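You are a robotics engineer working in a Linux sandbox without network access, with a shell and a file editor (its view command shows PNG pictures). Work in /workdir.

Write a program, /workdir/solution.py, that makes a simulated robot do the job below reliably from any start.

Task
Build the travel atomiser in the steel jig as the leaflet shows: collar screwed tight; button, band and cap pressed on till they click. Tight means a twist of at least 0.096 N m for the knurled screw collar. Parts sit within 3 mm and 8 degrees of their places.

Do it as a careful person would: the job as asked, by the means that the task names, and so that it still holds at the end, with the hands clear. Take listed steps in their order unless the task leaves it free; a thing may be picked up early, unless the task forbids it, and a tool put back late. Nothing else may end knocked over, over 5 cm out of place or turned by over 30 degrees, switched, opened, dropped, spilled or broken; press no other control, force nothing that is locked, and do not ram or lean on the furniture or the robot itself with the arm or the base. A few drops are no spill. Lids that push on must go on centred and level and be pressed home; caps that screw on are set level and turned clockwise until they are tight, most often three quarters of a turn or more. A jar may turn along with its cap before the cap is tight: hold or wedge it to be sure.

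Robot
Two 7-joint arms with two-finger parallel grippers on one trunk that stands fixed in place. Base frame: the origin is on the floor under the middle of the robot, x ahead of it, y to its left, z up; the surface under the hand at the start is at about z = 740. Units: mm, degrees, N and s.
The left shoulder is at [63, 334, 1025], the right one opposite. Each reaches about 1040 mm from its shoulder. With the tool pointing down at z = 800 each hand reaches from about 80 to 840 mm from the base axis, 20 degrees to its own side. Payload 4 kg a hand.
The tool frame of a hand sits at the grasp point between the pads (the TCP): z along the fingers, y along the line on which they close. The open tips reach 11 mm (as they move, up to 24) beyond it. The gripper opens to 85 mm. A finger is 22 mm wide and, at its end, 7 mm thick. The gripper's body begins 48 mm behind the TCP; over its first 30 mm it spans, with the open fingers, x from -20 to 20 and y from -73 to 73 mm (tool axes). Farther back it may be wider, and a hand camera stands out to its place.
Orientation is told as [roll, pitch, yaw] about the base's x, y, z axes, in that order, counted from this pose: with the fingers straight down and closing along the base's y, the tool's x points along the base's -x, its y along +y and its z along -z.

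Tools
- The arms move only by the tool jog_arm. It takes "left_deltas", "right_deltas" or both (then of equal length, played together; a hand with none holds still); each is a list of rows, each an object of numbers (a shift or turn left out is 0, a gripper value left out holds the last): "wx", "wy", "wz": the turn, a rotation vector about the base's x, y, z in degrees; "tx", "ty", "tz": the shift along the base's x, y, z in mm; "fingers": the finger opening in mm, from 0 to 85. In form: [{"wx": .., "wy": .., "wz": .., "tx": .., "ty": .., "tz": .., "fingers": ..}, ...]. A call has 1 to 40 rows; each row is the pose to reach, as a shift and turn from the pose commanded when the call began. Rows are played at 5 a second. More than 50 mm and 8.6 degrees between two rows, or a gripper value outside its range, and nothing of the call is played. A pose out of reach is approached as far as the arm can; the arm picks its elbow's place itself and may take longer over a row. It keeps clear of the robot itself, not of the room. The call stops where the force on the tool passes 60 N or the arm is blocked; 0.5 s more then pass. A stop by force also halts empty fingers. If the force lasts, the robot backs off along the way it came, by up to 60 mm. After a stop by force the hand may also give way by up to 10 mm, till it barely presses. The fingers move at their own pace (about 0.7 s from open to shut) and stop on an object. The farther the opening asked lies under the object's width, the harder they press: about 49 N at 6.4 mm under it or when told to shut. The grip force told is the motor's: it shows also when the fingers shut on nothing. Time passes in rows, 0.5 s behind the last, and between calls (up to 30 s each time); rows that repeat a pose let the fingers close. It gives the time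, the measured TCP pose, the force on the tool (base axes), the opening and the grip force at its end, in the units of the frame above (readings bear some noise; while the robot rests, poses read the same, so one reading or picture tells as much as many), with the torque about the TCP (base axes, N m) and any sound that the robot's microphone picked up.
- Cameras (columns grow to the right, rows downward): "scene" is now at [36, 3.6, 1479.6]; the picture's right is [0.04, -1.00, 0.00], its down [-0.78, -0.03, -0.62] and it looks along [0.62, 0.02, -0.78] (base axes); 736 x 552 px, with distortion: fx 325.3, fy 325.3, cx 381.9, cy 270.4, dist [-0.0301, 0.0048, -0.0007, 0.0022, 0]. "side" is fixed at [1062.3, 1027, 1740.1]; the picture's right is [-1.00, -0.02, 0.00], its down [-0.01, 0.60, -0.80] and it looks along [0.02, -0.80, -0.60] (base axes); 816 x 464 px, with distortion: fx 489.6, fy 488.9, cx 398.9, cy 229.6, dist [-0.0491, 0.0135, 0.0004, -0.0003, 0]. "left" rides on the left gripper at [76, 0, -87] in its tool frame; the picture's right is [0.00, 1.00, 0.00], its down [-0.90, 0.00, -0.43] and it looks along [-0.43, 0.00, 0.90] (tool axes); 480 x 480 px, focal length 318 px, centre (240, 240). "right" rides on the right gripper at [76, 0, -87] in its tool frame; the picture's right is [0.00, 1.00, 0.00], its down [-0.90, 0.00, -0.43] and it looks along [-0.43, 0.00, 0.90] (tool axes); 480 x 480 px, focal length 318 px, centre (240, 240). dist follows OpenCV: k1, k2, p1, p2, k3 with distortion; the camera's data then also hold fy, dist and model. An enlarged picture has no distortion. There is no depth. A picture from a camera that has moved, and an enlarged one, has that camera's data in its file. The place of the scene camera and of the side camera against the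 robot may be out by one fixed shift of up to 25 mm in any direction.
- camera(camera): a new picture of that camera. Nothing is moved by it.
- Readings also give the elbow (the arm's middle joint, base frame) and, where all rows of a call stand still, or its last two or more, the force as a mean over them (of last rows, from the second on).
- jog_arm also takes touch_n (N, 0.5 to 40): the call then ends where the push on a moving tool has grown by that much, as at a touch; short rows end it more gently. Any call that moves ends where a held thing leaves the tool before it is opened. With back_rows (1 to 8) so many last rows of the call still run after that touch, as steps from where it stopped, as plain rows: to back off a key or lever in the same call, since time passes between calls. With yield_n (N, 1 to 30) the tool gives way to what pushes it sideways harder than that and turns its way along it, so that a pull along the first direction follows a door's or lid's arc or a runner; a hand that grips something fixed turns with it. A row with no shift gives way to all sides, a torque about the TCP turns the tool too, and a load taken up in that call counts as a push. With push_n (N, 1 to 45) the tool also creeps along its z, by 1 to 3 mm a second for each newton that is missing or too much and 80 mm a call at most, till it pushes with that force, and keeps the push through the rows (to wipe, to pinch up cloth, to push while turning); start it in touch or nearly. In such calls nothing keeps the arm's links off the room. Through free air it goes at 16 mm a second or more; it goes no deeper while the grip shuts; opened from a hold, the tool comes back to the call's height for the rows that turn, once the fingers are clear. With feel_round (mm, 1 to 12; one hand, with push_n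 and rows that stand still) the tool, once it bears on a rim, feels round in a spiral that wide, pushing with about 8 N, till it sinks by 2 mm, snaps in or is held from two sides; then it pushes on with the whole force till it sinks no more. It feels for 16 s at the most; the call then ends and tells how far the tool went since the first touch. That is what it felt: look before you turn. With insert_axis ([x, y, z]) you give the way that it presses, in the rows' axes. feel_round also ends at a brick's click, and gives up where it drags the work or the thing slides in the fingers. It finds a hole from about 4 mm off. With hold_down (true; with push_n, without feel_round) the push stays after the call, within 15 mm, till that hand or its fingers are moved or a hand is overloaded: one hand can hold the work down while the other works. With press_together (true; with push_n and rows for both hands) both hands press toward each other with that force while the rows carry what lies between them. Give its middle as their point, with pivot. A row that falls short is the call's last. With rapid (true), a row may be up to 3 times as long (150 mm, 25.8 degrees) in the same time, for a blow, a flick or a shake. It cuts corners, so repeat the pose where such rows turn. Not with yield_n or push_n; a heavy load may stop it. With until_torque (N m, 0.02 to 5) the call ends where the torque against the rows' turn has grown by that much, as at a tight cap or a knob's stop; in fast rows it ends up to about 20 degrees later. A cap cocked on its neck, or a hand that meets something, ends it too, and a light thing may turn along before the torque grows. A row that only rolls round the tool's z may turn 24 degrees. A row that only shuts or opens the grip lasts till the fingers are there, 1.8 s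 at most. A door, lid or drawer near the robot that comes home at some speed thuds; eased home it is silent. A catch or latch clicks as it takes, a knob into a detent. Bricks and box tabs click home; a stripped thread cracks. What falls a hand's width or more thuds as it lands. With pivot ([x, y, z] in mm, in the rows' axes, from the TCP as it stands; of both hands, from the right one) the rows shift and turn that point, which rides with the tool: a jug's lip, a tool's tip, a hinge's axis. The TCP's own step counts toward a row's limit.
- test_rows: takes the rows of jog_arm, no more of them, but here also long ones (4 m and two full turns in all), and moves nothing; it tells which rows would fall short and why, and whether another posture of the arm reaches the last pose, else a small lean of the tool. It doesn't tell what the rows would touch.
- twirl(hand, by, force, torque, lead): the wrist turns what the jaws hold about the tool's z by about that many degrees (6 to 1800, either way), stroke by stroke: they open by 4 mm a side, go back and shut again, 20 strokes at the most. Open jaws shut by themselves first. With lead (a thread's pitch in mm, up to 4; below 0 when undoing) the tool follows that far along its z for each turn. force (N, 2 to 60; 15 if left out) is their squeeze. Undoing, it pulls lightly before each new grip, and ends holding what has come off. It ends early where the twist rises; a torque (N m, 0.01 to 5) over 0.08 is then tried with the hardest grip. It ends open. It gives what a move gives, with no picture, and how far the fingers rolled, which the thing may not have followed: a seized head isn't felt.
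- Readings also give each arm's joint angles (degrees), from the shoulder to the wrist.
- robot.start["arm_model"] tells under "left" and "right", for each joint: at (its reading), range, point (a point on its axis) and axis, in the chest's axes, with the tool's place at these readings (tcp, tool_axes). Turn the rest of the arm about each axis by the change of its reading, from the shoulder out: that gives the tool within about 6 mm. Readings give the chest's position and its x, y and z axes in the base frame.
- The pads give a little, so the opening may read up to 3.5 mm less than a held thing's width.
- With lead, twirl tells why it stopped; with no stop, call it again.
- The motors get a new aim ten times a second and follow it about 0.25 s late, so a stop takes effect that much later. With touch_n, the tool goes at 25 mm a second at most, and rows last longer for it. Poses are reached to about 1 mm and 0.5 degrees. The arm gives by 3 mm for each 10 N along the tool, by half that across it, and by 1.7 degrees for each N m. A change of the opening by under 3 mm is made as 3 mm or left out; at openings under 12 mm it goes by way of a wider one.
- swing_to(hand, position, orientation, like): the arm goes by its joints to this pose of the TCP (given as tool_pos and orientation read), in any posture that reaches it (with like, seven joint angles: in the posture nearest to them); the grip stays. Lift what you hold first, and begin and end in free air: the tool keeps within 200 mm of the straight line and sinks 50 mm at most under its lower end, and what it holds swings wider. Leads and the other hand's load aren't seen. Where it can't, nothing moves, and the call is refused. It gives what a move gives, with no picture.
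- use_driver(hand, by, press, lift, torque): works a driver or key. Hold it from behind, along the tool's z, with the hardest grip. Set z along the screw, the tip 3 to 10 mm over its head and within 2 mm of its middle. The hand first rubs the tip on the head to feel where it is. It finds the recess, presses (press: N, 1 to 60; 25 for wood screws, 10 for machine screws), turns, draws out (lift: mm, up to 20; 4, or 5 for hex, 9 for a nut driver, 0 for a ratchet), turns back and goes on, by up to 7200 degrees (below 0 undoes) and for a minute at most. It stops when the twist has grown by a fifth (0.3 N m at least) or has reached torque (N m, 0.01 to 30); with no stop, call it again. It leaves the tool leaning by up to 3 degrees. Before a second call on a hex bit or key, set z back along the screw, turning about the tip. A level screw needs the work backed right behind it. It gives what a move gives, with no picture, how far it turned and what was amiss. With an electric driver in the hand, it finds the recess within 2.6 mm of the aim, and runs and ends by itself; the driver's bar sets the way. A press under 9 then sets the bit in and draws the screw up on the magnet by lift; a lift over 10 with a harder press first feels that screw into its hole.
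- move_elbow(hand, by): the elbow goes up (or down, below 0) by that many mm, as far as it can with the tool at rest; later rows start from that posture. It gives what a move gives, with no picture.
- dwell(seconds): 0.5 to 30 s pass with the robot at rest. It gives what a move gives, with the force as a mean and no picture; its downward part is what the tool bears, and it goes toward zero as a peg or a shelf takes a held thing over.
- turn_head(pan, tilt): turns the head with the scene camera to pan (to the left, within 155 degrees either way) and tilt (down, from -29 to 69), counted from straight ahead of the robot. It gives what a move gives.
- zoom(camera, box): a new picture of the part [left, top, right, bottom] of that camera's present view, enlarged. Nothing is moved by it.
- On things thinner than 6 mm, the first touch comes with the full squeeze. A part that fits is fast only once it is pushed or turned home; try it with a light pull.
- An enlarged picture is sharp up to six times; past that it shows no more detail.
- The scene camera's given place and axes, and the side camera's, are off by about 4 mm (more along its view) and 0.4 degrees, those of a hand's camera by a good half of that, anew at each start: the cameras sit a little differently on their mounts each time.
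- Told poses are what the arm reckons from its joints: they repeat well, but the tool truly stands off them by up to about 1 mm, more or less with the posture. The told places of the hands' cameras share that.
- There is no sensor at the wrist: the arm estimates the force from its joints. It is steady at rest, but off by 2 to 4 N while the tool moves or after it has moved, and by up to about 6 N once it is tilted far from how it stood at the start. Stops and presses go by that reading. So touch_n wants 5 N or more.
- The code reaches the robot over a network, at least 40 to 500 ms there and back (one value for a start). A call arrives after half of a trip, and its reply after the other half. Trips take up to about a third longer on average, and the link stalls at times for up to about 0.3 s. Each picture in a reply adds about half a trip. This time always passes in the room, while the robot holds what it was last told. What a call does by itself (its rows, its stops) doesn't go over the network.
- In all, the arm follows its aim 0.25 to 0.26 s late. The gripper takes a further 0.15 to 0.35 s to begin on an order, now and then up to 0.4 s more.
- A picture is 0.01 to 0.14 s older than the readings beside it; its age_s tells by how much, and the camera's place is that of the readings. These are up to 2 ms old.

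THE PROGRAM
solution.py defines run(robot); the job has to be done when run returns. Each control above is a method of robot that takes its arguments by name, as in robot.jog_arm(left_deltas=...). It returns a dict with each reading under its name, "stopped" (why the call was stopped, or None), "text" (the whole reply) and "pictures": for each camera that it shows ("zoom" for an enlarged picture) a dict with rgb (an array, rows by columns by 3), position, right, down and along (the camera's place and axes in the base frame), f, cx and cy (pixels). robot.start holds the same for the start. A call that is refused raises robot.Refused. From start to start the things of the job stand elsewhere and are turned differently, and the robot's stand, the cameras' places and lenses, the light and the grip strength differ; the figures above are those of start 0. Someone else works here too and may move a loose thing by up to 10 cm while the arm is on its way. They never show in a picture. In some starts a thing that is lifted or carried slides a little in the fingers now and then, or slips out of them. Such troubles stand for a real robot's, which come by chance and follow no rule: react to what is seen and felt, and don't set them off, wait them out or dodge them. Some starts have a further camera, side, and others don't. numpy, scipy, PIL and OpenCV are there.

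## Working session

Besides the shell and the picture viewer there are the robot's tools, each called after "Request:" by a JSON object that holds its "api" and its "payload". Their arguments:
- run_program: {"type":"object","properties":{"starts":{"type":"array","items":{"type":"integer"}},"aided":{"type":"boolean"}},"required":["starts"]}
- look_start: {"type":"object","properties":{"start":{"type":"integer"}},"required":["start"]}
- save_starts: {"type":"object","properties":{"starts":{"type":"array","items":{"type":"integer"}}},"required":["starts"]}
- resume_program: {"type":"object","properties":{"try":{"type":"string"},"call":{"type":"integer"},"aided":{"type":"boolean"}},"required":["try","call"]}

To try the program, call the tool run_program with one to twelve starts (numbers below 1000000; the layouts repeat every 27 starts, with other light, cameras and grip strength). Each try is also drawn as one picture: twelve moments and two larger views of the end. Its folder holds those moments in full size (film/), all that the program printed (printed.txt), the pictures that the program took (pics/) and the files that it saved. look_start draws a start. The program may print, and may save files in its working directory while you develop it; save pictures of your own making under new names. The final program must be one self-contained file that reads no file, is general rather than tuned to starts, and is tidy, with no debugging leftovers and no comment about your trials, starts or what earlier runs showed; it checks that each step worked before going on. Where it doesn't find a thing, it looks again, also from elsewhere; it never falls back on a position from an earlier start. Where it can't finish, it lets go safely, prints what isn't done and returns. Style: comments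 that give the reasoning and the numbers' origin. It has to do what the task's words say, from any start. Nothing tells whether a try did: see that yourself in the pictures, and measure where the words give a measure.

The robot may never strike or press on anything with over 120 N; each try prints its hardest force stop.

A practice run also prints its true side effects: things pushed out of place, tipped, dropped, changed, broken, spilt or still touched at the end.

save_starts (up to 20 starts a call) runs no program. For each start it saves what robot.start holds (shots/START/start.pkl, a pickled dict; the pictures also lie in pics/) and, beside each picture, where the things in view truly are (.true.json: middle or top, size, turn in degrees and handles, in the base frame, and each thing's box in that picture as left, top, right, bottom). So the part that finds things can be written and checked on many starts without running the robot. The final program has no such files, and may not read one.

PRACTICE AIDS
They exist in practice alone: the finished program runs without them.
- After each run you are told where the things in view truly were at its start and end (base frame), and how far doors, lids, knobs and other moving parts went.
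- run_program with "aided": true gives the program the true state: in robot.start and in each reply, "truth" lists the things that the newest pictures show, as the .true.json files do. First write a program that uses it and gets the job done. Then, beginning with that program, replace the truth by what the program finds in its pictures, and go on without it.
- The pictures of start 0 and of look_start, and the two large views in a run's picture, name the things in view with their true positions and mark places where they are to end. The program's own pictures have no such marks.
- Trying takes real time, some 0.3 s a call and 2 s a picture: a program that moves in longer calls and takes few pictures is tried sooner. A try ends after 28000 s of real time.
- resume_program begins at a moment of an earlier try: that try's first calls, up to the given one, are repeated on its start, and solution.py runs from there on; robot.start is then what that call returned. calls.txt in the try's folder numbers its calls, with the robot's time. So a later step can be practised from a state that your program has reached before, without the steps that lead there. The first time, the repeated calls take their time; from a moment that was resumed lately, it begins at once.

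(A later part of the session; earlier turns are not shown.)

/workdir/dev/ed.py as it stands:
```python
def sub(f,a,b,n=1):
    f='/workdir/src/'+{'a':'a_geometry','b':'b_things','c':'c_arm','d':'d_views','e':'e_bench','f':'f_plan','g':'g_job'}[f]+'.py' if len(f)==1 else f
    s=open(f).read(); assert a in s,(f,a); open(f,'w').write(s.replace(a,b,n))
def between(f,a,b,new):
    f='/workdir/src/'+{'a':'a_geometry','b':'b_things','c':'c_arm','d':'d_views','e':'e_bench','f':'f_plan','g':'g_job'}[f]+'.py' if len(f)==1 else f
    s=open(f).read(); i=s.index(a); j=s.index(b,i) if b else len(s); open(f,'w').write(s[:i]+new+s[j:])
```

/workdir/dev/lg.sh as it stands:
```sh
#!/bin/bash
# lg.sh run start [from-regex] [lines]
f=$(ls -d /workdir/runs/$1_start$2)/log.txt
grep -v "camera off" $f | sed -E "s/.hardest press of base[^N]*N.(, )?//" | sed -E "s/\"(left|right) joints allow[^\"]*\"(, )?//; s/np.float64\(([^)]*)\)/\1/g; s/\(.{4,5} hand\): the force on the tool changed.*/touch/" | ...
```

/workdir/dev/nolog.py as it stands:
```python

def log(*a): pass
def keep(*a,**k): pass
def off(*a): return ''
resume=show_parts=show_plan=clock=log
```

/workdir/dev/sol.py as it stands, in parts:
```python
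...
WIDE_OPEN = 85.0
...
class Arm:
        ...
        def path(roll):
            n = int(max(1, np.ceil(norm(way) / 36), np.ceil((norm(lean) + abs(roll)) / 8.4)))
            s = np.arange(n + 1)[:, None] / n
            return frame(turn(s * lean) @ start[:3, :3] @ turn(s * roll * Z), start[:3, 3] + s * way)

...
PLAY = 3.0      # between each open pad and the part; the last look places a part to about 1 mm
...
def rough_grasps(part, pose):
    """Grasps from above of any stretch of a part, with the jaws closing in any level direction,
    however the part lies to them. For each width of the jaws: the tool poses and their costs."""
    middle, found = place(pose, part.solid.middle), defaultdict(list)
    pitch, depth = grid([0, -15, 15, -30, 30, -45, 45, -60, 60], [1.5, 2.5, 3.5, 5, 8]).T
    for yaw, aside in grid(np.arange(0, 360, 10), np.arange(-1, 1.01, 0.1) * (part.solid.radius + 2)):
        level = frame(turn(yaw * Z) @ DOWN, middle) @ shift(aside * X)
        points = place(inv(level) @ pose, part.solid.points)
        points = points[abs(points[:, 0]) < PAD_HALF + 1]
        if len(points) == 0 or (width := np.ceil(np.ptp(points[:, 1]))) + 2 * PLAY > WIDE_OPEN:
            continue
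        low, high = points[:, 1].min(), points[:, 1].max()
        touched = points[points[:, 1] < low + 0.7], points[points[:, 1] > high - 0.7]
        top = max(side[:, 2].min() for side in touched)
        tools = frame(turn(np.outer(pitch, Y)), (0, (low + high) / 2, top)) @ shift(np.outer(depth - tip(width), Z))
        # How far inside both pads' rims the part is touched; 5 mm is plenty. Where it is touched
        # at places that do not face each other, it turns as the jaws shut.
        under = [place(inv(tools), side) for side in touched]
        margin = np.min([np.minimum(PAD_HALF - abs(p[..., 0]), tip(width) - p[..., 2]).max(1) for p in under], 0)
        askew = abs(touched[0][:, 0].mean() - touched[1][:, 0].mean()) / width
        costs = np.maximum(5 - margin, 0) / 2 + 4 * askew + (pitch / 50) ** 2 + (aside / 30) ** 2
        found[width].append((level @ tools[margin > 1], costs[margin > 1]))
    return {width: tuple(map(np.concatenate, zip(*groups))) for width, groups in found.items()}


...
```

```bash
cd /workdir && sed -n 240,290p src/g_job.py; cat src/c_arm.py
```

```text
            arm.part_pose = pose

    # ----- Moving parts -----

    def take(self, part, plan):
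        arm, bench = plan.arm, self.bench
        tool = plan.start @ plan.grasp
        lift = shift(lift_for(part) * way_out(tool))
        bench.tried.append(tool)
        self.travel(arm, lift @ tool, plan.width + 2 * PLAY)
        view = look(arm, place(plan.start, part.solid.middle), max(part.solid.radius + 15, 42))
        seen = fit_about(part.solid, plan.start, [view], [1, 1, 0.4, 0.7, 0.7, 1.5], slacks=(1.0, 0.7, 0.5, 0.4),
                         others=bench.things(but=part))
        log("   hover %.2f %.0f" % seen[1:], place(seen.pose, part.solid.middle) - place(plan.start, part.solid.middle))  #D
        keep("hover_" + part.name, [view], [(part.solid, seen.pose)])  #D
        if seen.in_sight > 40:
            if seen.share < 0.3:
                raise Trouble(f"the {part.name} is no longer where it was")
            tool = seen.pose @ plan.grasp
        short = self.feel_to(arm, tool)
        if arm.stopped and short < 2.5:     # the tips found the ground a little early
            tool = shift((short + 1) * way_out(tool)) @ tool
            arm.move_exactly(tool)
        elif arm.stopped:
            arm.move(lift @ tool, 100)
            raise Trouble(f"the fingers met something {short:.0f} mm short of the {part.name}")
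        arm.set_fingers(plan.width - part.squeeze)
        log("   grip short %.1f w %.1f" % (short, arm.width), arm.force)  #D
        if not arm.opening + EMPTY < arm.width < plan.width + 2:
            width = arm.width
            self.let_go(arm, plan.width, lift)
            raise Trouble(f"the fingers closed to {width:.0f} mm, which is not the {part.name}'s width")
        arm.part, arm.part_pose, arm.origin = part, inv(plan.grasp), plan.start
        bench.forget(part)
        if not arm.move(lift @ tool, 25, touch_n=20):
            raise Trouble(f"the {part.name} does not come free")

    def let_go(self, arm, width, lift):
        arm.part = None
        arm.set_fingers(width + 2 * PLAY)
        arm.move(lift @ arm.aim, 100)

    def fits_there(self, arm, pose, lift):
        """Whether the hand, as it holds its part now, can bring it to a pose, or so near
        that it will slide the rest of the way."""
        tool = shift(min(arm.part.slide / 2, 3) * Z) @ pose @ inv(arm.part_pose)
        things = self.bench.things(but=arm.part)
        return np.isfinite(reach_costs(self.bench, arm, tool[None], hand_balls(arm.width), lift, things)[0])

    def set_down(self, arm, width, goal):
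        """Sets the held part down at a pose, by touch, and lets go of it."""


# ---------------------------------------------------------------------------------------------
# The hand and the arm
# ---------------------------------------------------------------------------------------------

DOWN = np.diag([-1.0, 1.0, -1.0])       # the tool's axes at orientation [0, 0, 0]
PAD_HALF, PAD_LONG, PAD_THICK = 11.0, 37.5, 7.0
WIDE_OPEN = 85.0

# The hand camera in the tool frame, as told: its axes are the picture's right, down and along.
HAND_CAMERA = frame(np.array([[0, 1, 0], [-0.9029, 0, -0.4299], [-0.4299, 0, 0.9029]]).T, (76, 0, -87))
HAND_F, HAND_SIZE = 318.2, 480


def tip(opening):
    """How far the finger tips reach beyond the TCP: 11 mm when open, 24 mm when shut.

    Each pad rides on a link of 57.5 mm that stands straight at an opening of 11 mm.
    """
    return np.sqrt(57.5 ** 2 - (opening / 2 - 5.5) ** 2) - 33.0


def hand_balls(opening):
    """The hand as balls (x, y, z, radius) in the tool frame, the pads' first.

    The sizes come from pictures of the hand. From the knuckles back the balls are a few mm
    too large, as those parts swing wider when the tool is a little off.
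    """
    y, t = opening / 2, tip(opening)
    pad = [(x, y + 3.5, t - back, 3.5) for x in (-7.5, 0, 7.5) for back in (3.5, 10, 18, 26, 34)]
    pad += [(x, y + out, t, 0) for x in (-PAD_HALF, PAD_HALF) for out in (0, PAD_THICK)]
    links = [(0, y + 7, t - back, 7) for back in (13, 22, 32)]
    links += [(x, y + 9, t - 45, 8) for x in (-9, 9)]
    for s in (0, 0.35, 0.7, 1):
        links += [(x, (1 - s) * (y + 24) + s * 63, (1 - s) * (t - 52) - s * 80, 12) for x in (-6, 6)]
    links += [(x, 0.6 * (y + 9) + 5, 0.6 * (t - 45) - 32, 9) for x in (-13, 13)]
    body = [(x, side, -58, 12) for x in (-9, 9) for side in (-24, -8, 8, 24)]
    body += [(0, side, -88, 25) for side in (-22, 22)]
    body += [(0, 0, -back, 44) for back in (130, 165, 200, 240)] + [(0, 0, -WRIST, 58)]
    body += [(-43, 0, -92, 22), (-43, 0, -112, 22), (82, 0, -97, 28), (55, 0, -110, 14)]     # fittings, camera
    body += [(58, side, -150, 31) for side in (-26, 26)]
    mirror = [1, -1, 1, 1]
    return np.vstack([pad, np.multiply(pad, mirror), links, np.multiply(links, mirror), body])


PAD_BALLS = 38

# The edges of the wide open pads that the hand's own camera sees, measured in its pictures.
PADS = Wires([np.multiply(edge, (1, side, 1)) for side in (1, -1) for edge in (
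    [(11.25, 44.2, 5.8), (11.25, 44.2, -26.7)], [(11.25, 49.35, 6.8), (11.25, 49.35, -26.7)],
    [(11.25, 44.9, 7.8), (11.25, 48.6, 7.8)], [(11.25, 44.9, -27.9), (11.25, 48.6, -27.9)],
    [(7, 42.6, 10.95), (-7, 42.6, 10.95)], [(-10.4, 42.6, 3.8), (-10.4, 42.6, -26.7)])], step=1.5)

# From robot.start["arm_model"]: shoulder to elbow, elbow to wrist, wrist to TCP.
UPPER_ARM, FOREARM, WRIST = 420.8, 314.4, 309.5
REACH = 729.0       # of the wrist; at the full 735 mm the elbow is straight and the arm loses control


class Arm:
    """One arm: its readings, a model of its posture, and moves to poses in the base frame."""

    def __init__(self, robot, side):
        self.robot, self.side = robot, side
        self.sign = 1 if side == "left" else -1
        self.model = {key: np.array(value) for key, value in robot.start["arm_model"][side].items()}
        self.chest = shift(robot.start["chest position"])
        self.shoulder = place(self.chest, np.r_[self.model["point"][0, :2], self.model["point"][1, 2]])
        self.mount = np.eye(4)      # the hand camera's true pose in its told frame
        self.opening = WIDE_OPEN    # as last asked for
        self.part = None            # what the hand holds,
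        self.part_pose = None       # its pose in the tool frame,
        self.origin = None          # and the pose that it was taken from
        self.clicks = 0
        self.read(robot.start)
        self.aim = self.pose        # rows count from the pose last asked for, not from the one read

    def read(self, reply):
        def value(name):
            return np.array(reply[f"{self.side}_{name}"], float)

        axes = Rotation.from_euler("xyz", value("orientation"), degrees=True).as_matrix() @ DOWN
        self.pose = frame(axes, value("tool_pos"))
        self.force, self.elbow = value("contact_force"), value("elbow")
        self.width, self.joints = float(value("grip_width")), value("joint angles")
        self.stopped, self.text = reply["stopped"], reply["text"]
        self.clicks += any(line.startswith("heard") and ("snap" in line or "click" in line)
                           for line in self.text.splitlines())

    def posture(self, poses):
        """For tool poses: the wrist's place from the shoulder, the forearm's direction, and the
        wrist's bend (joint 6) and roll (joint 7), with the elbow up and a little outward."""
        along = poses[..., :3, 2]
        wrist = poses[..., :3, 3] - WRIST * along - self.shoulder
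        way = unit(wrist)
        d = np.clip(norm(wrist, axis=-1), 150, UPPER_ARM + FOREARM - 0.1)[..., None]
        ahead = (d ** 2 + UPPER_ARM ** 2 - FOREARM ** 2) / (2 * d)
        out = unit(np.cross(Z, way))
        up = unit(np.cross(way, out) + 0.3 * self.sign * out)
        forearm = unit((d - ahead) * way - np.sqrt(UPPER_ARM ** 2 - ahead ** 2) * up)
        roll = np.degrees(np.arctan2(-(forearm * poses[..., :3, 1]).sum(-1), (forearm * poses[..., :3, 0]).sum(-1)))
        return wrist, forearm, angle(forearm, along), roll

    def forearms(self, path):
        """The forearm's true directions along a path from here. The arm makes each step with the
        least turn of its joints, and so its elbow drifts from the place that `posture` gives it."""
        model, joints, found = self.model, self.joints, []
        for goal in [*path, path[-1]]:
            T, points, axes = self.chest, [], []
            for point, axis, change in zip(model["point"], model["axis"], joints - model["at"]):
                points.append(place(T, point))
                axes.append(T[:3, :3] @ axis)
                T = T @ turned(np.eye(4), change * axis, point)
            tool = T @ frame(model["tool_axes"].T, model["tcp"])
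            rates = np.c_[np.radians(np.cross(axes, tool[:3, 3] - points)), axes].T
            joints = joints + np.linalg.pinv(rates) @ np.r_[goal[:3, 3] - tool[:3, 3], turn_between(tool, goal)]
            found.append(unit(points[5] - points[3]))       # from the elbow to the wrist
        return np.array(found[1:])

    def keep_elbow_up(self):
        wrist, forearm, _, _ = self.posture(self.pose)
        sunk = (self.shoulder + wrist - FOREARM * forearm - self.elbow)[2]
        if sunk > 15:
            log("      elbow sunk %.0f" % sunk)  #D
            self.read(self.robot.move_elbow(hand=self.side, by=float(sunk + 8)))

    def strain(self, poses):
        """0 for easy poses, rising toward the joints' ends (117 and 175 degrees), else infinite."""
        wrist, _, bend, roll = self.posture(poses)
        reach, roll = norm(wrist, axis=-1), abs(roll)
        cost = (np.maximum(reach - 690, 0) / 30) ** 2 + (np.maximum(bend - 95, 0) / 15) ** 2
        cost += (np.maximum(roll - 120, 0) / 35) ** 2 + (np.maximum(35 - bend, 0) / 15) ** 2
        possible = (reach < REACH) & (reach > 330) & (bend < 112) & (bend > 12) & (roll < 163)
        possible &= self.sign * (wrist + self.shoulder)[..., 1] > -280      # beyond, the other hand waits
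        return np.where(possible, cost, np.inf)

    def within_reach(self, path, limit=REACH - 8):
        """The path, drawn level toward the shoulder wherever the wrist would be too far out."""
        wrist = self.posture(np.array(path))[0]
        level = wrist * [1, 1, 0]
        excess = np.maximum(norm(level, axis=1) - np.sqrt(np.maximum(limit ** 2 - wrist[:, 2] ** 2, 0)), 0)
        return list(shift(-unit(level) * excess[:, None]) @ path)

    def rows(self, poses, fingers=None):
        rows, last = [], np.zeros(3)
        for T in poses:
            twist = turn_between(self.aim, T)
            last = min(twist, twist - 360 * unit(twist), key=lambda v: norm(v - last))  # may pass a half turn
            step = np.r_[T[:3, 3] - self.aim[:3, 3], last]
            rows.append(dict(zip(("tx", "ty", "tz", "wx", "wy", "wz"), map(float, step))))
            if fingers is not None:
                rows[-1]["fingers"] = float(fingers)
        return {self.side + "_deltas": rows}

    def can_follow(self, poses):
        """Asks the robot whether its joints allow this path."""
        picked = np.unique(np.linspace(0, len(poses) - 1, 30).round().astype(int))
        return "fall short" not in self.robot.test_rows(**self.rows([poses[i] for i in picked]))["text"]

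    def play(self, poses, fingers=None, **guard):
        """Plays one pose to a row. Returns whether the last one was reached without a stop."""
        if fingers is not None:
            self.opening = fingers
        for first in range(0, len(poses), 40):
            chunk = poses[first:first + 40]
            self.read(self.robot.jog_arm(**self.rows(chunk, fingers), **guard))
            if self.stopped or "out of reach" in self.text:
                self.aim = self.pose
                if self.part and "left the tool" in self.text:
                    part, self.part = self.part, None
                    raise Trouble(f"the {part.name} slipped out of the fingers")
                return False
            self.aim = chunk[-1]
        return True

    def move(self, goal, speed=200.0, fingers=None, **guard):
        return self.play(line(self.aim, goal, speed), fingers, **guard)

    def move_exactly(self, goal, speed=100.0, fingers=None):
        """A move in free air that ends within half a mm of the goal, if the arm can.

        The arm leaves out a last step under 1 mm or 0.5 degrees, so the move ends with a larger
        one, from above, and with a row at rest for the arm to catch up.
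        """
        before = frame(turn(1.2 * goal[:3, 2]) @ goal[:3, :3], goal[:3, 3] + 2.5 * Z)
        for _ in range(2):
            if not self.play(line(self.aim, before, speed) + [goal, goal], fingers):
                raise Trouble(f"the {self.side} arm was stopped in what seemed free air")
            if norm(self.pose[:3, 3] - goal[:3, 3]) < 0.6 and norm(turn_between(self.pose, goal)) < 0.5:
                break
            self.aim = self.pose

    def set_fingers(self, opening):
        self.play([self.aim] * 3, np.clip(opening, 0, WIDE_OPEN))

    def ease_off(self):
        """Takes back a push, by asking for the pose that the tool has."""
        self.move(self.pose, 100)

    def resists(self, torque):
        """Whether what stands between the fingers takes this twist, clockwise about the tool's axis."""
        self.read(self.robot.twirl(hand=self.side, by=15, force=20, torque=torque, lead=THREAD_PITCH))
        self.aim = self.pose
        log("      twirl", [l for l in self.text.splitlines() if not l.startswith(("left_", "right_", "chest", "head", "t:"))], self.width)  #D
        return "rose to the torque" in self.text

    def swing_to(self, goal):
        """Goes by the joints, and so into the elbow-up posture that `posture` reckons with."""
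        roll, bend = self.posture(goal)[3], self.posture(goal)[2]
        like = np.array([0, 30, -30 * self.sign, 75, 15 * self.sign, bend, roll * self.sign])
        angles = Rotation.from_matrix(goal[:3, :3] @ DOWN).as_euler("xyz", degrees=True)
        self.read(self.robot.swing_to(hand=self.side, position=goal[:3, 3].tolist(), orientation=angles.tolist(),
                                      like=like.tolist()))
        self.aim = self.pose

    def across(self, start, goal):
        """Rows from pose to pose, with the tool rolling the way round that joint 7 allows."""
        lean = swing(start[:3, 2], goal[:3, 2])
        short_roll = heading((turn(lean) @ start[:3, :3]).T @ goal[:3, :3])
        way = goal[:3, 3] - start[:3, 3]

        def path(roll):
            n = int(max(1, np.ceil(norm(way) / 36), np.ceil((norm(lean) + abs(roll)) / 8.4)))
            s = np.arange(n + 1)[:, None] / n
            return frame(turn(s * lean) @ start[:3, :3] @ turn(s * roll * Z), start[:3, 3] + s * way)

        rolls = np.unwrap(self.posture(path(short_roll))[3], period=360)
        now = self.sign * self.joints[6]
        end = rolls[-1] - rolls[0] + now + wrap(rolls[0] - now)
        return list(path(short_roll + wrap(end) - end)[1:])


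def line(start, goal, speed):
    """Rows straight from pose to pose. A row lasts 0.2 s and may turn by 8.6 degrees."""
    way, twist = goal[:3, 3] - start[:3, 3], turn_between(start, goal)
    n = int(max(1, np.ceil(norm(way) / (0.2 * speed)), np.ceil(norm(twist) / min(8, 0.1 * speed))))
    s = np.arange(1, n + 1)[:, None] / n
    return list(frame(turn(s * twist) @ start[:3, :3], start[:3, 3] + s * way))


def looking(eye, target, azimuth):
    """Tool poses that put the camera at the eye, with the picture's top toward the azimuth.

    The fingers fill the picture's lower third, so the target is put 10 degrees over its middle.
    """
    along = unit(np.subtract(target, eye))
    right = unit(np.cross(along, spin(azimuth)[..., :3, 0]))
    axes = np.stack([right, np.cross(along, right), along], -1) @ turn(-10 * X)
    return frame(axes, eye) @ inv(HAND_CAMERA)
```

```bash
cd /workdir && export OMP_NUM_THREADS=1 OPENBLAS_NUM_THREADS=1 && python - <<'E'
import sys; sys.path.insert(0,'dev')
from ed import *
sub('f','''        if len(points) == 0 or (width := np.ceil(np.ptp(points[:, 1]))) + 2 * PLAY > WIDE_OPEN:
''','''        if len(points) == 0 or not 3 <= (width := np.ceil(np.ptp(points[:, 1]))) <= WIDE_OPEN - 2 * PLAY:
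''')
E
ls runs/047_start118/ | head -80; dev/lg.sh 047 118 "== seal" 120; cat dev/build.py
```

```text
calls.txt
film
film.png
k001_survey.jpg
k002_survey.jpg
k003_survey.jpg
k004_survey.jpg
k005_survey.jpg
k006_survey.jpg
k007_survey.jpg
k008_survey.jpg
k009_examine_case.jpg
k010_examine_case.jpg
k011_hover_case.jpg
k012_stack.jpg
k013_held_case.jpg
k014_examine_case.jpg
k015_examine_case.jpg
k016_examine_vial.jpg
k017_examine_vial.jpg
k018_hover_vial.jpg
k019_survey.jpg
k020_survey.jpg
k021_survey.jpg
k022_survey.jpg
k023_survey.jpg
k024_survey.jpg
k025_examine_vial.jpg
k026_examine_vial.jpg
k027_hover_vial.jpg
k028_stack.jpg
k029_held_vial.jpg
k030_examine_vial.jpg
k031_examine_vial.jpg
k032_examine_neck_seal.jpg
k033_examine_neck_seal.jpg
k034_hover_neck_seal.jpg
k035_survey.jpg
k036_survey.jpg
k037_survey.jpg
k038_survey.jpg
k039_survey.jpg
k040_survey.jpg
k041_examine_neck_seal.jpg
k042_examine_neck_seal.jpg
k043_hover_neck_seal.jpg
k044_survey.jpg
k045_survey.jpg
k046_survey.jpg
k047_survey.jpg
k048_survey.jpg
k049_survey.jpg
k050_examine_neck_seal.jpg
k051_examine_neck_seal.jpg
k052_survey.jpg
k053_survey.jpg
k054_survey.jpg
k055_survey.jpg
k056_survey.jpg
k057_survey.jpg
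k058_survey.jpg
k059_survey.jpg
k060_survey.jpg
k061_survey.jpg
k062_survey.jpg
k063_survey.jpg
k064_examine_neck_seal.jpg
k065_examine_neck_seal.jpg
k066_survey.jpg
k067_survey.jpg
k068_survey.jpg
k069_survey.jpg
k070_survey.jpg
k071_survey.jpg
k072_examine_neck_seal.jpg
k073_examine_neck_seal.jpg
k074_survey.jpg
k075_survey.jpg
k076_survey.jpg
k077_survey.jpg
import sys,glob,re
src=''.join(open(f).read() for f in sorted(glob.glob('/workdir/src/*.py')))
final='--final' in sys.argv
open('/workdir/dev/sol.py','w').write(src+open('/workdir/dev/nolog.py').read())
if final: src=''.join(re.sub(r'# (.*)  #F$',r'\1',l) for l in src.splitlines(True) if not l.rstrip().endswith('#D'))
else:
    src+=open('/workdir/dev/log.py').read()
    for f in sys.argv[1:]: src+='\n\n'+(open(f).read() if f.endswith('.py') else 'RESUME = (RESUME or []) + [%r]\n'%('/workdir/'+f))
open('/workdir/solution.py','w').write(src)
```

```bash
cd /workdir && ls runs/047_start118/*.pkl; dev/lg.sh 047 118 "== neck" 60; grep -n "" runs/047_start118/calls.txt | sed -n 232,242p | cut -c1-150; cat dev/log.py
```

```text
runs/047_start118/state_103.pkl
runs/047_start118/state_158.pkl
runs/047_start118/state_167.pkl
runs/047_start118/state_187.pkl
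runs/047_start118/state_238.pkl
runs/047_start118/state_277.pkl
runs/047_start118/state_308.pkl
runs/047_start118/state_347.pkl
runs/047_start118/state_383.pkl
runs/047_start118/state_43.pkl
runs/047_start118/state_73.pkl
runs/047_start118/state_83.pkl
runs/047_start118/views.pkl
== neck seal 0 call 167 t 310 real 565 cpu 92
 examine 1.00 of [100. 71.] moved [ 0.1 -0.3 -0.2] tilt 0.6 ERR [ 0.1 0.7 -0.4] tilt 0
 plan jig neck seal 1.0 right w 16 pitch 8 [ 3.3 0. 29.9]
 hover 0.96 107 [-0.2 -0.1 0. ]
 grip short -0.0 w 11.2 [1.3 0.2 2.7]
 > 187 jog_arm ['heard: thud', 'stopped in row 8 (right hand): the held thing left the tool; the commanded pose is now the measured one']
!! At the neck seal: the neck seal slipped out of the fingers.
== neck seal 1 call 187 t 344 real 602 cpu 97
survey: board 0.8770908609410971 [ 0.1 1. -0. ]
parts cap [508. 195. 756.] t89 ERR [ 0.4 1.4 -0.9] tilt 90 | collar [663. 243. 751.] t2 ERR [1. 1.9 2.4] tilt 0 | button [701. 220. 750.] t2 ERR [0.
 examine 0.92 of [57. 53. 51. 56.] moved [ 0.8 0.9 -0.3] tilt 57.0 ERR [-0.6 0.8 -0. ] tilt 57
 plan jig neck seal 1.6 right w 16 pitch 12 [ 8.3 0. 29.4]
 hover 0.97 105 [-0.4 0. -0.1]
 grip short 0.0 w 11.6 [3.1 0.4 1. ]
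 > 238 jog_arm ['stopped in row 21 (right hand): the held thing left the tool; the commanded pose is now the measured one']
!! At the neck seal: the neck seal slipped out of the fingers.
== neck seal 2 call 238 t 430 real 694 cpu 113
survey: board 0.8539197249333743 [ 0. -0.9 0. ]
parts cap [508. 194. 757.] t89 ERR [-0.2 0.3 -0.5] tilt 90 | band [ 716. -304. 745.] t1 ERR [0.3 0.1 1.5] tilt 0 | collar [662. 242. 749.] t1 ERR [-
 examine 0.93 of [93. 65.] moved [-0.9 0.8 -2.3] tilt 56.9 ERR [-0.1 0.7 -0.2] tilt 57
 plan jig neck seal inf
!! At the neck seal: there is no way to take hold of the neck seal.
== neck seal 3 call 277 t 496 real 833 cpu 194
survey: board 0.88458057567778 [0.1 0.7 0. ]
parts cap [508. 194. 757.] t89 ERR [ 0.2 -0.3 -0.1] tilt 90 | collar [662. 241. 750.] t0 ERR [-0.3 0. 0.5] tilt 0 | pump [609. 161. 796.] t2 ERR [-
!! At the neck seal: the neck seal was not found.
== neck seal 4 call 308 t 565 real 894 cpu 206
survey: board 0.8898010534215812 [0.3 0.4 0. ]
parts cap [509. 196. 756.] t90 ERR [ 0.7 1.7 -0.5] tilt 90 | band [ 717. -304. 745.] t3 ERR [0.9 0.2 1. ] tilt 0 | collar [662. 243. 748.] t4 ERR [-
 examine 0.89 of [50. 54. 54. 47.] moved [-0.5 1.7 -3.4] tilt 56.9 ERR [-0.1 0.4 -0.2] tilt 57
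 plan jig neck seal inf
!! At the neck seal: there is no way to take hold of the neck seal.
== neck seal 5 call 347 t 634 real 1028 cpu 286
survey: board 0.9122190512254439 [-0.3 -0.2 0. ]
parts cap [508. 195. 756.] t90 ERR [-0. 1.1 -0.8] tilt 90 | band [ 716. -304. 745.] t1 ERR [0.2 0.2 1.2] tilt 0 | collar [662. 242. 748.] t2 ERR [-
 examine 0.90 of [53. 53. 51. 49.] moved [-0.3 2. -7.7] tilt 56.9 ERR [-0.1 0.2 -0.2] tilt 57
 plan jig neck seal inf
!! At the neck seal: there is no way to take hold of the neck seal.
== neck seal 6 call 383 t 723 real 1179 cpu 359
survey: board 0.8336243037055158 [-0.2 0. 0. ]
parts band [ 717. -304. 743.] t1 ERR [ 0.6 -0.2 -0.6] tilt 0 | cap [508. 195. 756.] t89 ERR [ 0.3 1.2 -1.4] tilt 90 | pump [609. 161. 795.] t2 ERR [
!! At the neck seal: the neck seal was not found.
!! Stopped: the neck seal could not be fitted.
!! Not done: neck seal, pump, collar, button, sleeve, band, cap.
end call 416 t 803 real 1249 cpu 370
232:232 418.9 s jog_arm
233:233 419.0 s zoom
234:234 421.1 s jog_arm
235:235 422.7 s jog_arm
236:236 424.7 s jog_arm
237:237 424.9 s test_rows
238:238 429.8 s jog_arm
239:239 430.0 s test_rows
240:240 434.6 s jog_arm
241:241 434.7 s test_rows
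242:242 438.8 s jog_arm


import os, time, traceback, pickle
np.set_printoptions(precision=1, suppress=True, linewidth=200)
_KEY = {'case': CASE, 'vial': VIAL, 'seal': SEAL, 'pump': PUMP, 'collar': COLLAR, 'button': BUTTON, 'sleeve': SLEEVE, 'band': BAND, 'cap': CAP}
_LOG = open('log.txt', 'w'); _S = {'n': 0, 'truth': {}, 'calls': 0, 't': 0, 't0': time.time(), 'views': []}
_print = print
def log(*a): _print(*a, file=_LOG, flush=True)
def print(*a): _print(*a); log('!!', *a)
RESUME = None; LIMIT = 7500
def resume(job):
    if not RESUME: return False
    st = min((pickle.load(open(f, 'rb')) for f in RESUME), key=lambda st: sum(norm(a.pose - d['pose']) for a, d in zip(job.arms, st['arms']))); N = {p.name: p for p in PARTS}
    job.bench = b = Bench(st['board'], st['leaflet']); job.surveys = st['surveys']; _S['calls'] = st['calls']
    b.loose = {N[n]: T for n, T in st['loose'].items()}; b.built = {N[n]: T for n, T in st['built'].items()}; job.done = [N[n] for n in st['done']]
    for a, d in zip(job.arms, st['arms']): a.__dict__.update(d); a.part = N.get(a.part)
    return True
def clock(job):
    if job:
        b = job.bench
        pickle.dump(dict(board=b.board, leaflet=b.leaflet, surveys=job.surveys, calls=_S['calls'], loose={p.name: T for p, T in b.loose.items()}, built={p.name: T for p, T in b.built.items()}, done=[p.name for p in job.done],
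                         arms=[{**{k: v for k, v in a.__dict__.items() if k != 'robot'}, 'part': a.part and a.part.name} for a in job.arms]), open('state_%d.pkl' % _S['calls'], 'wb'))
    return 'call %d t %.0f real %.0f cpu %.0f' % (_S['calls'], _S['t'], time.time() - _S['t0'], time.process_time())
def off(part, pose=None):
    t = _S['truth'].get(part.name.split()[-1])
    if not t: return ''
    if pose is None: return 'TRUE %s %s tilt %s yaw %s' % (t['centre'][:2], t['foot_top_z'], t['tilt'], t['yaw'])
    return 'ERR %s tilt %s' % (place(pose, part.solid.middle) - t['centre'], t['tilt'])
def _overlay(v, items):
    im = v.rgb[:, :, ::-1].copy()
    for k, (shape, T) in enumerate(items):
        vis = shape.in_sight(place(inv(T), v.eye))
        for u in v.pixel(place(T, shape.points[vis])):
            if abs(u).max() < 5000: cv2.circle(im, tuple(np.round(u * 8).astype(int).tolist()), 6, [(255, 255, 0), (255, 0, 255), (0, 0, 255), (255, 0, 0)][k % 4], -1, cv2.LINE_AA, 3)
    return im
def keep(name, views, items):
    for v in views:
        _S['n'] += 1; tag = 'k%03d_%s' % (_S['n'], name.replace(' ', '_'))
        cv2.imwrite(tag + '.jpg', _overlay(v, items))
        _S['views'].append(dict(tag=tag, call=getattr(v, 'call', None), told=v.told, f=v.f, centre=v.centre, side=v.arm.side, mount=v.arm.mount, width=v.width, with_hand=v.with_hand,
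                                png=cv2.imencode('.png', v.rgb)[1], poses=[T for _, T in items]))
def show_parts(bench, views):
    log('parts', ' | '.join('%s %s t%.0f %s' % (p.name, place(T, p.solid.middle).round(), angle(T[:3, 2], Z), off(p, T)) for p, T in bench.loose.items()), 'MISSING', [p.name for p in PARTS if p not in bench.loose and p not in bench.built])
    keep('survey', views, bench.things())
def show_plan(part, plan, tag):
    log('   plan', tag, part.name, '%.1f' % plan.cost, *([] if plan.arm is None else [plan.arm.side, 'w %.0f pitch %.0f' % (plan.width, angle(plan.grasp[:3, 2], -Z)), plan.grasp[:3, 3]]))
class Spy:
    def __init__(s, r):
        s.r = r; s.start = dict(r.start); RESUME and s.start.setdefault('arm_model', pickle.load(open('/workdir/shots/0/start.pkl', 'rb'))['arm_model']); s.Refused = r.Refused; s.note(r.start)
    def note(s, rep, name=''):
        for t in rep.get('truth', []) or []: _S['truth'][t['name'].split()[-1]] = t
        _S['t'] = rep.get('t', _S['t'])
        known = ('t:', 'left_', 'right_', 'chest', 'head')
        extra = [l[:170] for l in rep['text'].split('\n') if not l.startswith(known) and 'joints allow' not in l and 'stops so far' not in l]
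        if extra and (name in ('jog_arm', 'swing_to') or 'fall short' in rep['text']): log('      > %d' % _S['calls'], name, extra)
        return rep
    def __getattr__(s, n):
        f = getattr(s.r, n)
        def call(*a, **k):
            _S['calls'] += 1
            if time.time() - _S['t0'] > LIMIT: raise TimeoutError('dev limit')
            return s.note(f(*a, **k), n)
        return call
_look = look
def look(arm, *a, **k):
    v = _look(arm, *a, **k); v.call = _S['calls']
    return v
_run = run
def run(robot):
    _S['t0'] = time.time()
    try: _run(Spy(robot))
    except Exception: log(traceback.format_exc()); _print('CRASH', traceback.format_exc()[-400:])
    log('end', clock(None)); pickle.dump(_S['views'], open('views.pkl', 'wb'))
```

```bash
cd /workdir && python dev/build.py runs/047_start118/state_238.pkl && tail -3 solution.py
```

```text
RESUME = (RESUME or []) + ['/workdir/runs/047_start118/state_238.pkl']
```

Request:
{"api": "resume_program", "payload": {"try": "047_start118", "call": 238, "aided": true}}

```text
start 118: the program ran to its end; ended at 1389 s after 554 calls; force stops 0; side effects: none; picture: runs/048_start118/film.png
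truly, at the start (base frame, mm): square atomiser case middle [547.0, 111.0, 783.0], turned -172.0 degrees; square refill vial middle [607.0, -195.0, 792.0], turned 26.0 degrees; neck seal middle [715.0, -110.0, 764.0], turned 90.0 degrees; atomiser pump middle [610.0, 160.0, 795.0], turned 90.0 degrees; leather case sleeve middle [573.0, -41.0, 768.0], turned -119.0 degrees; knurled screw collar middle [662.0, 241.0, 749.0], turned -10.0 degrees; spray button middle [701.0, 218.0, 747.0], turned -45.0 degrees; copper trim band middle [716.0, -304.0, 744.0], turned 175.0 degrees; tall atomiser cap middle [508.0, 194.0, 757.0], turned -176.0 degrees; atomiser leaflet middle [397.0, -42.0, 873.0], turned 93.0 degrees; atomiser parts board middle [655.0, -10.0, 777.0], turned 90.0 degrees; steel atomiser jig middle [685.0, -10.0, 764.0], turned 90.0 degrees
truly, at the end (base frame, mm): square atomiser case middle [686.0, -9.0, 791.0], turned -90.0 degrees; square refill vial middle [686.0, -9.0, 804.0], turned -90.0 degrees; atomiser pump middle [686.0, -9.0, 830.0], turned 170.0 degrees; leather case sleeve middle [686.0, -10.0, 796.0], turned 180.0 degrees; knurled screw collar middle [686.0, -9.0, 846.0], turned 9.0 degrees; spray button middle [686.0, -10.0, 871.0], turned -172.0 degrees; copper trim band middle [686.0, -9.0, 818.0], turned -90.0 degrees; tall atomiser cap middle [686.0, -9.0, 854.0], turned 1.0 degrees
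At the neck seal: the neck seal was not found.
At the button: the button slipped out of the fingers.
The atomiser is built.
```

```bash
cd /workdir && dev/lg.sh 048 118 "== neck" 130 170
```

```text
== neck seal 0 call 238 t 430 real 0 cpu 1
!! At the neck seal: the neck seal was not found.
== neck seal 1 call 238 t 430 real 0 cpu 1
survey: board 0.8769864302159347 [ 0.1 -1. 0. ]
parts cap [508. 194. 757.] t89 ERR [-0.3 0.1 -0.5] tilt 90 | band [ 716. -304. 745.] t1 ERR [ 0.5 -0.1 1.1] tilt 0 | collar [662. 242. 748.] t1 ERR [-0.3 0.6 -0.7] ti
 examine 0.93 of [93. 72.] moved [-0.6 0.1 -2.7] tilt 56.3 ERR [-0.1 0.5 -0.2] tilt 57
 plan jig neck seal inf
 plan aside neck seal 2.4 right w 17 pitch 56 [-13.1 -7.7 20.4]
 hover 0.79 83 [ 0.1 -0.2 -0. ]
 grip short 0.1 w 12.9 [0.8 0.1 1.1]
 elbow sunk 21
 held 0.78 70 [-0.2 -0.1 0.3] [ 0.5 -0.5 -1. ] w 12.9 ERR [-0.5 0.6 0. ] tilt 57
 set down [ 0.2 -0.1 1. ]
== neck seal 1 call 297 t 551 real 163 cpu 40
 examine 0.90 of [90. 65.] moved [ 0.6 -1. -0.4] tilt 57.0 ERR [ 0.4 0.3 -0.2] tilt 57
 plan jig neck seal 2.9 right w 16 pitch 40 [15.2 0. 24.6]
 hover 0.95 101 [ 0.2 -0.5 -0. ]
 grip short -0.2 w 11.9 [1.4 0.3 1.1]
 elbow sunk 27
 jig 0.74 919 [ 0. 0.1 -0.1] 0.0
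 wide 0.94 336 [0.8 0.3]
 case 0.94 336 [ 0.8 0.3 -0. ] -0.2
 wide 0.87 262 [0.7 0.1]
 vial 0.87 264 [0.7 0.3 0. ] 0.3
 held 0.88 88 [ 0.2 0.1 -0.1] [ 0.1 0.2 -0. ] w 11.9 ERR [-0.3 0.2 -0.8] tilt 1
 above off [ 0. -0.1] centring [-0.7 -0.3]
 in short 1.8 (0, 0, 0) [-0.2 0.7] [-2.3 0.9 4.9] w 10.9 TRUE [686.0, -9.0] [840.0, 851.0] tilt 1 yaw 1.0
== neck seal 1 call 325 t 597 real 232 cpu 46
 examine 0.98 of [98.] moved [0.9 0.7 0.1] tilt 0.4 ERR [ 0. -0. -0.5] tilt 0 IN [0.9 0.7 0.1] 1.3
== pump 0 call 333 t 609 real 244 cpu 47
 examine 0.95 of [95. 71.] moved [0.3 0.7 0.2] tilt 0.2 ERR [0.4 0.7 0.7] tilt 0
 plan jig pump 0.7 left w 12 pitch 12 [ 4.9 0. 86.7]
 hover 0.97 125 [0.6 0.3 0. ]
 grip short -0.3 w 11.9 [ 0.4 -0.9 0.6]
 jig 0.76 980 [0.5 1.3 0. ] -0.0
 wide 0.91 349 [0.8 0.1]
 case 0.91 349 [ 0.8 0.1 -0. ] 0.0
 wide 0.77 168 [0.6 0.4]
 vial 0.77 168 [0.6 0.4 0. ] 0.0
 wide 0.95 97 [1.1 0.2]
 neck seal 0.95 97 [1.1 0.2 0. ] -0.0
 held 0.87 155 [-0. -0.1 -0.7] [ 0.2 -0.6 0.2] w 11.9 ERR [0.6 0.7 0.6] tilt 0
 above off [0. 0.3] centring [-1.2 -0.2]
 > 360 jog_arm ["stopped in row 12 touch
 in short 29.2 (0, 0, 0) [ 0.1 -0.2] [ 0.4 -0.8 1.6] w 11.9 TRUE [685.0, -9.0] [819.0, 899.0] tilt 2 yaw 164.0
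 press [0.8 0. 0.7] z 29.2 [-1.3 -0.1] [0. 0. 0.]
 press [ 1.1 -0.5 2.3] z 28.9 [-0.1 -0.5] [ 0.1 -0.6 -2.7]
 press [0.3 0.2 6.1] z 28.7 [-0.4 0.3] [-0.1 -0.3 -5.5]
 press [ 0.2 -0.1 9.2] z 28.6 [-0.3 0.3] [-0.4 -0. -8.4]
 press [ 0. 0. 12.2] z 28.4 [-0.5 0.3] [ -0.8 0.3 -11.2]
 press [-0.4 0.2 12.3] z 25.9 [-0.4 0.3] [ -1.2 0.5 -11.7]
 press [ 1.2 -0.4 11.9] z 22.9 [-0.1 0.2] [ -1.3 0.7 -11.7]
 press [ 0.4 -0.5 12.9] z 20.8 [-0.5 -0. ] [ -1.6 0.6 -12.6]
 press [ 0.5 -0.8 12.4] z 17.4 [-0.4 0.2] [ -1.9 0.7 -12.2]
 press [ 0.4 -1.1 13. ] z 14.4 [-0.1 0.2] [ -2. 0.8 -12.2]
 press [ 0.5 -1.1 13. ] z 11.0 [0.1 0.1] [ -1.8 0.8 -11.8]
 press [ 1. -0.6 12.3] z 8.0 [-0.1 -0.1] [ -1.9 0.6 -11.8]
 press [ 0.6 -0.5 12. ] z 4.7 [0. 0.4] [ -1.7 0.9 -11.5]
 press [-0.1 -0.8 12.3] z 2.1 [-0.4 0.2] [ -2. 1. -11.9]
== pump 0 call 377 t 672 real 352 cpu 52
 examine 0.93 of [93.] moved [-0.1 -0. 1.2] tilt 0.6 ERR [ 0.5 0.5 -0.1] tilt 1 IN [-0.5 0.2 1.2] 7.2
== collar 0 call 387 t 686 real 367 cpu 53
 examine 0.87 of [87. 62.] moved [0.9 0.3 1.2] tilt 0.2 ERR [0.5 1. 0.5] tilt 0
 plan jig collar 0.6 left w 23 pitch 8 [ 2. 0. 29.]
 hover 0.88 172 [-0. -0.1 -0.1]
 grip short -0.2 w 22.8 [ 1. -1.4 1. ]
 jig 0.82 1099 [-0.3 -0.3 -0.2] -0.2
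 wide 0.94 308 [0.2 0.1]
 case 0.94 308 [ 0.2 0.1 -0. ] 0.1
 wide 0.82 186 [0.3 0.5]
 vial 0.82 186 [0.3 0.5 0. ] 0.4
 wide 0.42 42 [0.7 0.4]
 neck seal 0.42 42 [ 0.7 0.4 -0. ] -0.0
 wide 0.80 137 [0.2 0.3]
 pump 0.80 137 [0.2 0.3 0. ] 0.0
 held 0.94 178 [-0.3 0. 0.5] [-0.6 -0.2 -0.3] w 22.8 ERR [ 0.3 0.2 -0.5] tilt 0
 above off [-0.3 0.2] centring [-0.2 -0.3]
 in short 0.6 (0, 0, 0) [ 0.5 -0.4] [-2.1 1.1 3.6] w 22.8 TRUE [685.0, -10.0] [843.0, 861.0] tilt 0 yaw 9.0
== collar 0 call 415 t 730 real 433 cpu 62
 examine 0.96 of [96.] moved [ 1.1 -0.1 1.4] tilt 0.6 ERR [0.5 0.1 0.8] tilt 0 IN [ 1. -0.1 7.4] -4.2
 plan screw collar 0.4 right w 23 pitch 12 [ 4.9 0. 27.9]
 jig 0.70 1031 [-0.5 -0.6 -0. ] 0.2
 wide 0.84 276 [0.5 0.3]
 case 0.84 276 [ 0.5 0.3 -0. ] -0.4
 wide 0.66 104 [0.5 0.6]
 vial 0.66 104 [0.5 0.6 0. ] -0.1
 wide 0.00 0 [0.6 0.5]
 neck seal 0.00 0 [ 0.6 0.5 -0. ] -0.0
 wide 0.87 79 [ 0.4 -0. ]
 pump 0.87 79 [ 0.4 -0. 0. ] 0.0
 wide 0.95 155 [0.6 0.7]
 collar 0.95 155 [0.6 0.7 7.4] -4.2
 stroke w 22.8 TRUE [685.0, -9.0] [843.0, 861.0] tilt 1 yaw -94.0
 stroke w 22.1 TRUE [685.0, -9.0] [842.0, 860.0] tilt 0 yaw 169.0
 stroke w 22.1 TRUE [685.0, -9.0] [842.0, 860.0] tilt 0 yaw 62.0
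 stroke w 22.1 TRUE [685.0, -9.0] [841.0, 859.0] tilt 1 yaw -45.0
 stroke w 22.4 TRUE [685.0, -9.0] [840.0, 859.0] tilt 0 yaw -152.0
 stroke w 22.4 TRUE [685.0, -9.0] [840.0, 858.0] tilt 0 yaw 103.0
 stroke w 22.8 TRUE [684.0, -9.0] [839.0, 858.0] tilt 1 yaw -2.0
 stroke w 22.8 TRUE [685.0, -9.0] [838.0, 857.0] tilt 0 yaw -107.0
 stroke w 22.8 TRUE [684.0, -9.0] [838.0, 856.0] tilt 1 yaw 148.0
 stroke w 22.8 TRUE [685.0, -9.0] [838.0, 856.0] tilt 0 yaw 43.0
 stroke w 22.8 TRUE [685.0, -9.0] [837.0, 855.0] tilt 0 yaw 3.0
 twirl ['fingers rolled: 2.0', 'strokes: 2', 'stopped: the twist at the wrist rose to the torque asked for'] 33.3
== collar 0 call 483 t 893 real 728 cpu 65
 examine 0.97 of [97.] moved [-1.5 -0.6 0.2] tilt 0.0 ERR [-0. -0.2 -0.4] tilt 0 IN [-0.9 0.1 0.2] 4.6
== button 0 call 493 t 906 real 742 cpu 66
 examine 0.85 of [85. 71.] moved [0.4 1. 0.7] tilt 0.2 ERR [0.5 1. 0.5] tilt 0
 plan jig button 1.6 left w 14 pitch 12 [-3.8 0. 27.6]
 hover 0.89 96 [-0. -0.2 -0. ]
 grip short -0.1 w 13.9 [-0.1 -1.3 0.2]
 > 515 jog_arm ['stopped in row 7 (left hand): the held thing left the tool; the commanded pose is now the measured one']
!! At the button: the button slipped out of the fingers.
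== button 1 call 515 t 950 real 795 cpu 74
survey: board 0.8414400708794498 [0.2 0.1 0. ]
parts cap [508. 194. 757.] t89 ERR [ 0.3 0.1 -0.1] tilt 90 | band [ 716. -304. 746.] t4 ERR [-0.1 -0. 1.9] tilt 0 | sleeve [573. -41. 770.] t1 ERR [-0.2 0.5 1.8] ti
 examine 0.88 of [88. 85.] moved [0.8 0.2 0.1] tilt 90.2 ERR [0.8 0.8 0. ] tilt 90
 plan jig button 1.3 left w 14 pitch 30 [-14.9 0. 19.8]
 elbow sunk 17
 hover 0.95 80 [-0.1 0.3 -0. ]
 grip short -0.1 w 13.6 [-0.9 -2.6 1.6]
 jig 0.71 1027 [ 2. -0. 0.1] -0.2
 wide 0.85 261 [-0.4 0.5]
 case 0.85 261 [-0.4 0.5 -0. ] -0.6
 wide 0.60 151 [0. 0.5]
 vial 0.60 151 [ 0. 0.5 -0. ] 1.0
 wide 0.00 0 [0.3 0.5]
 neck seal 0.00 0 [ 0.3 0.5 -0. ] -0.0
 wide 0.86 65 [-0.1 -0.4]
 pump 0.86 65 [-0.1 -0.4 0. ] -0.0
```

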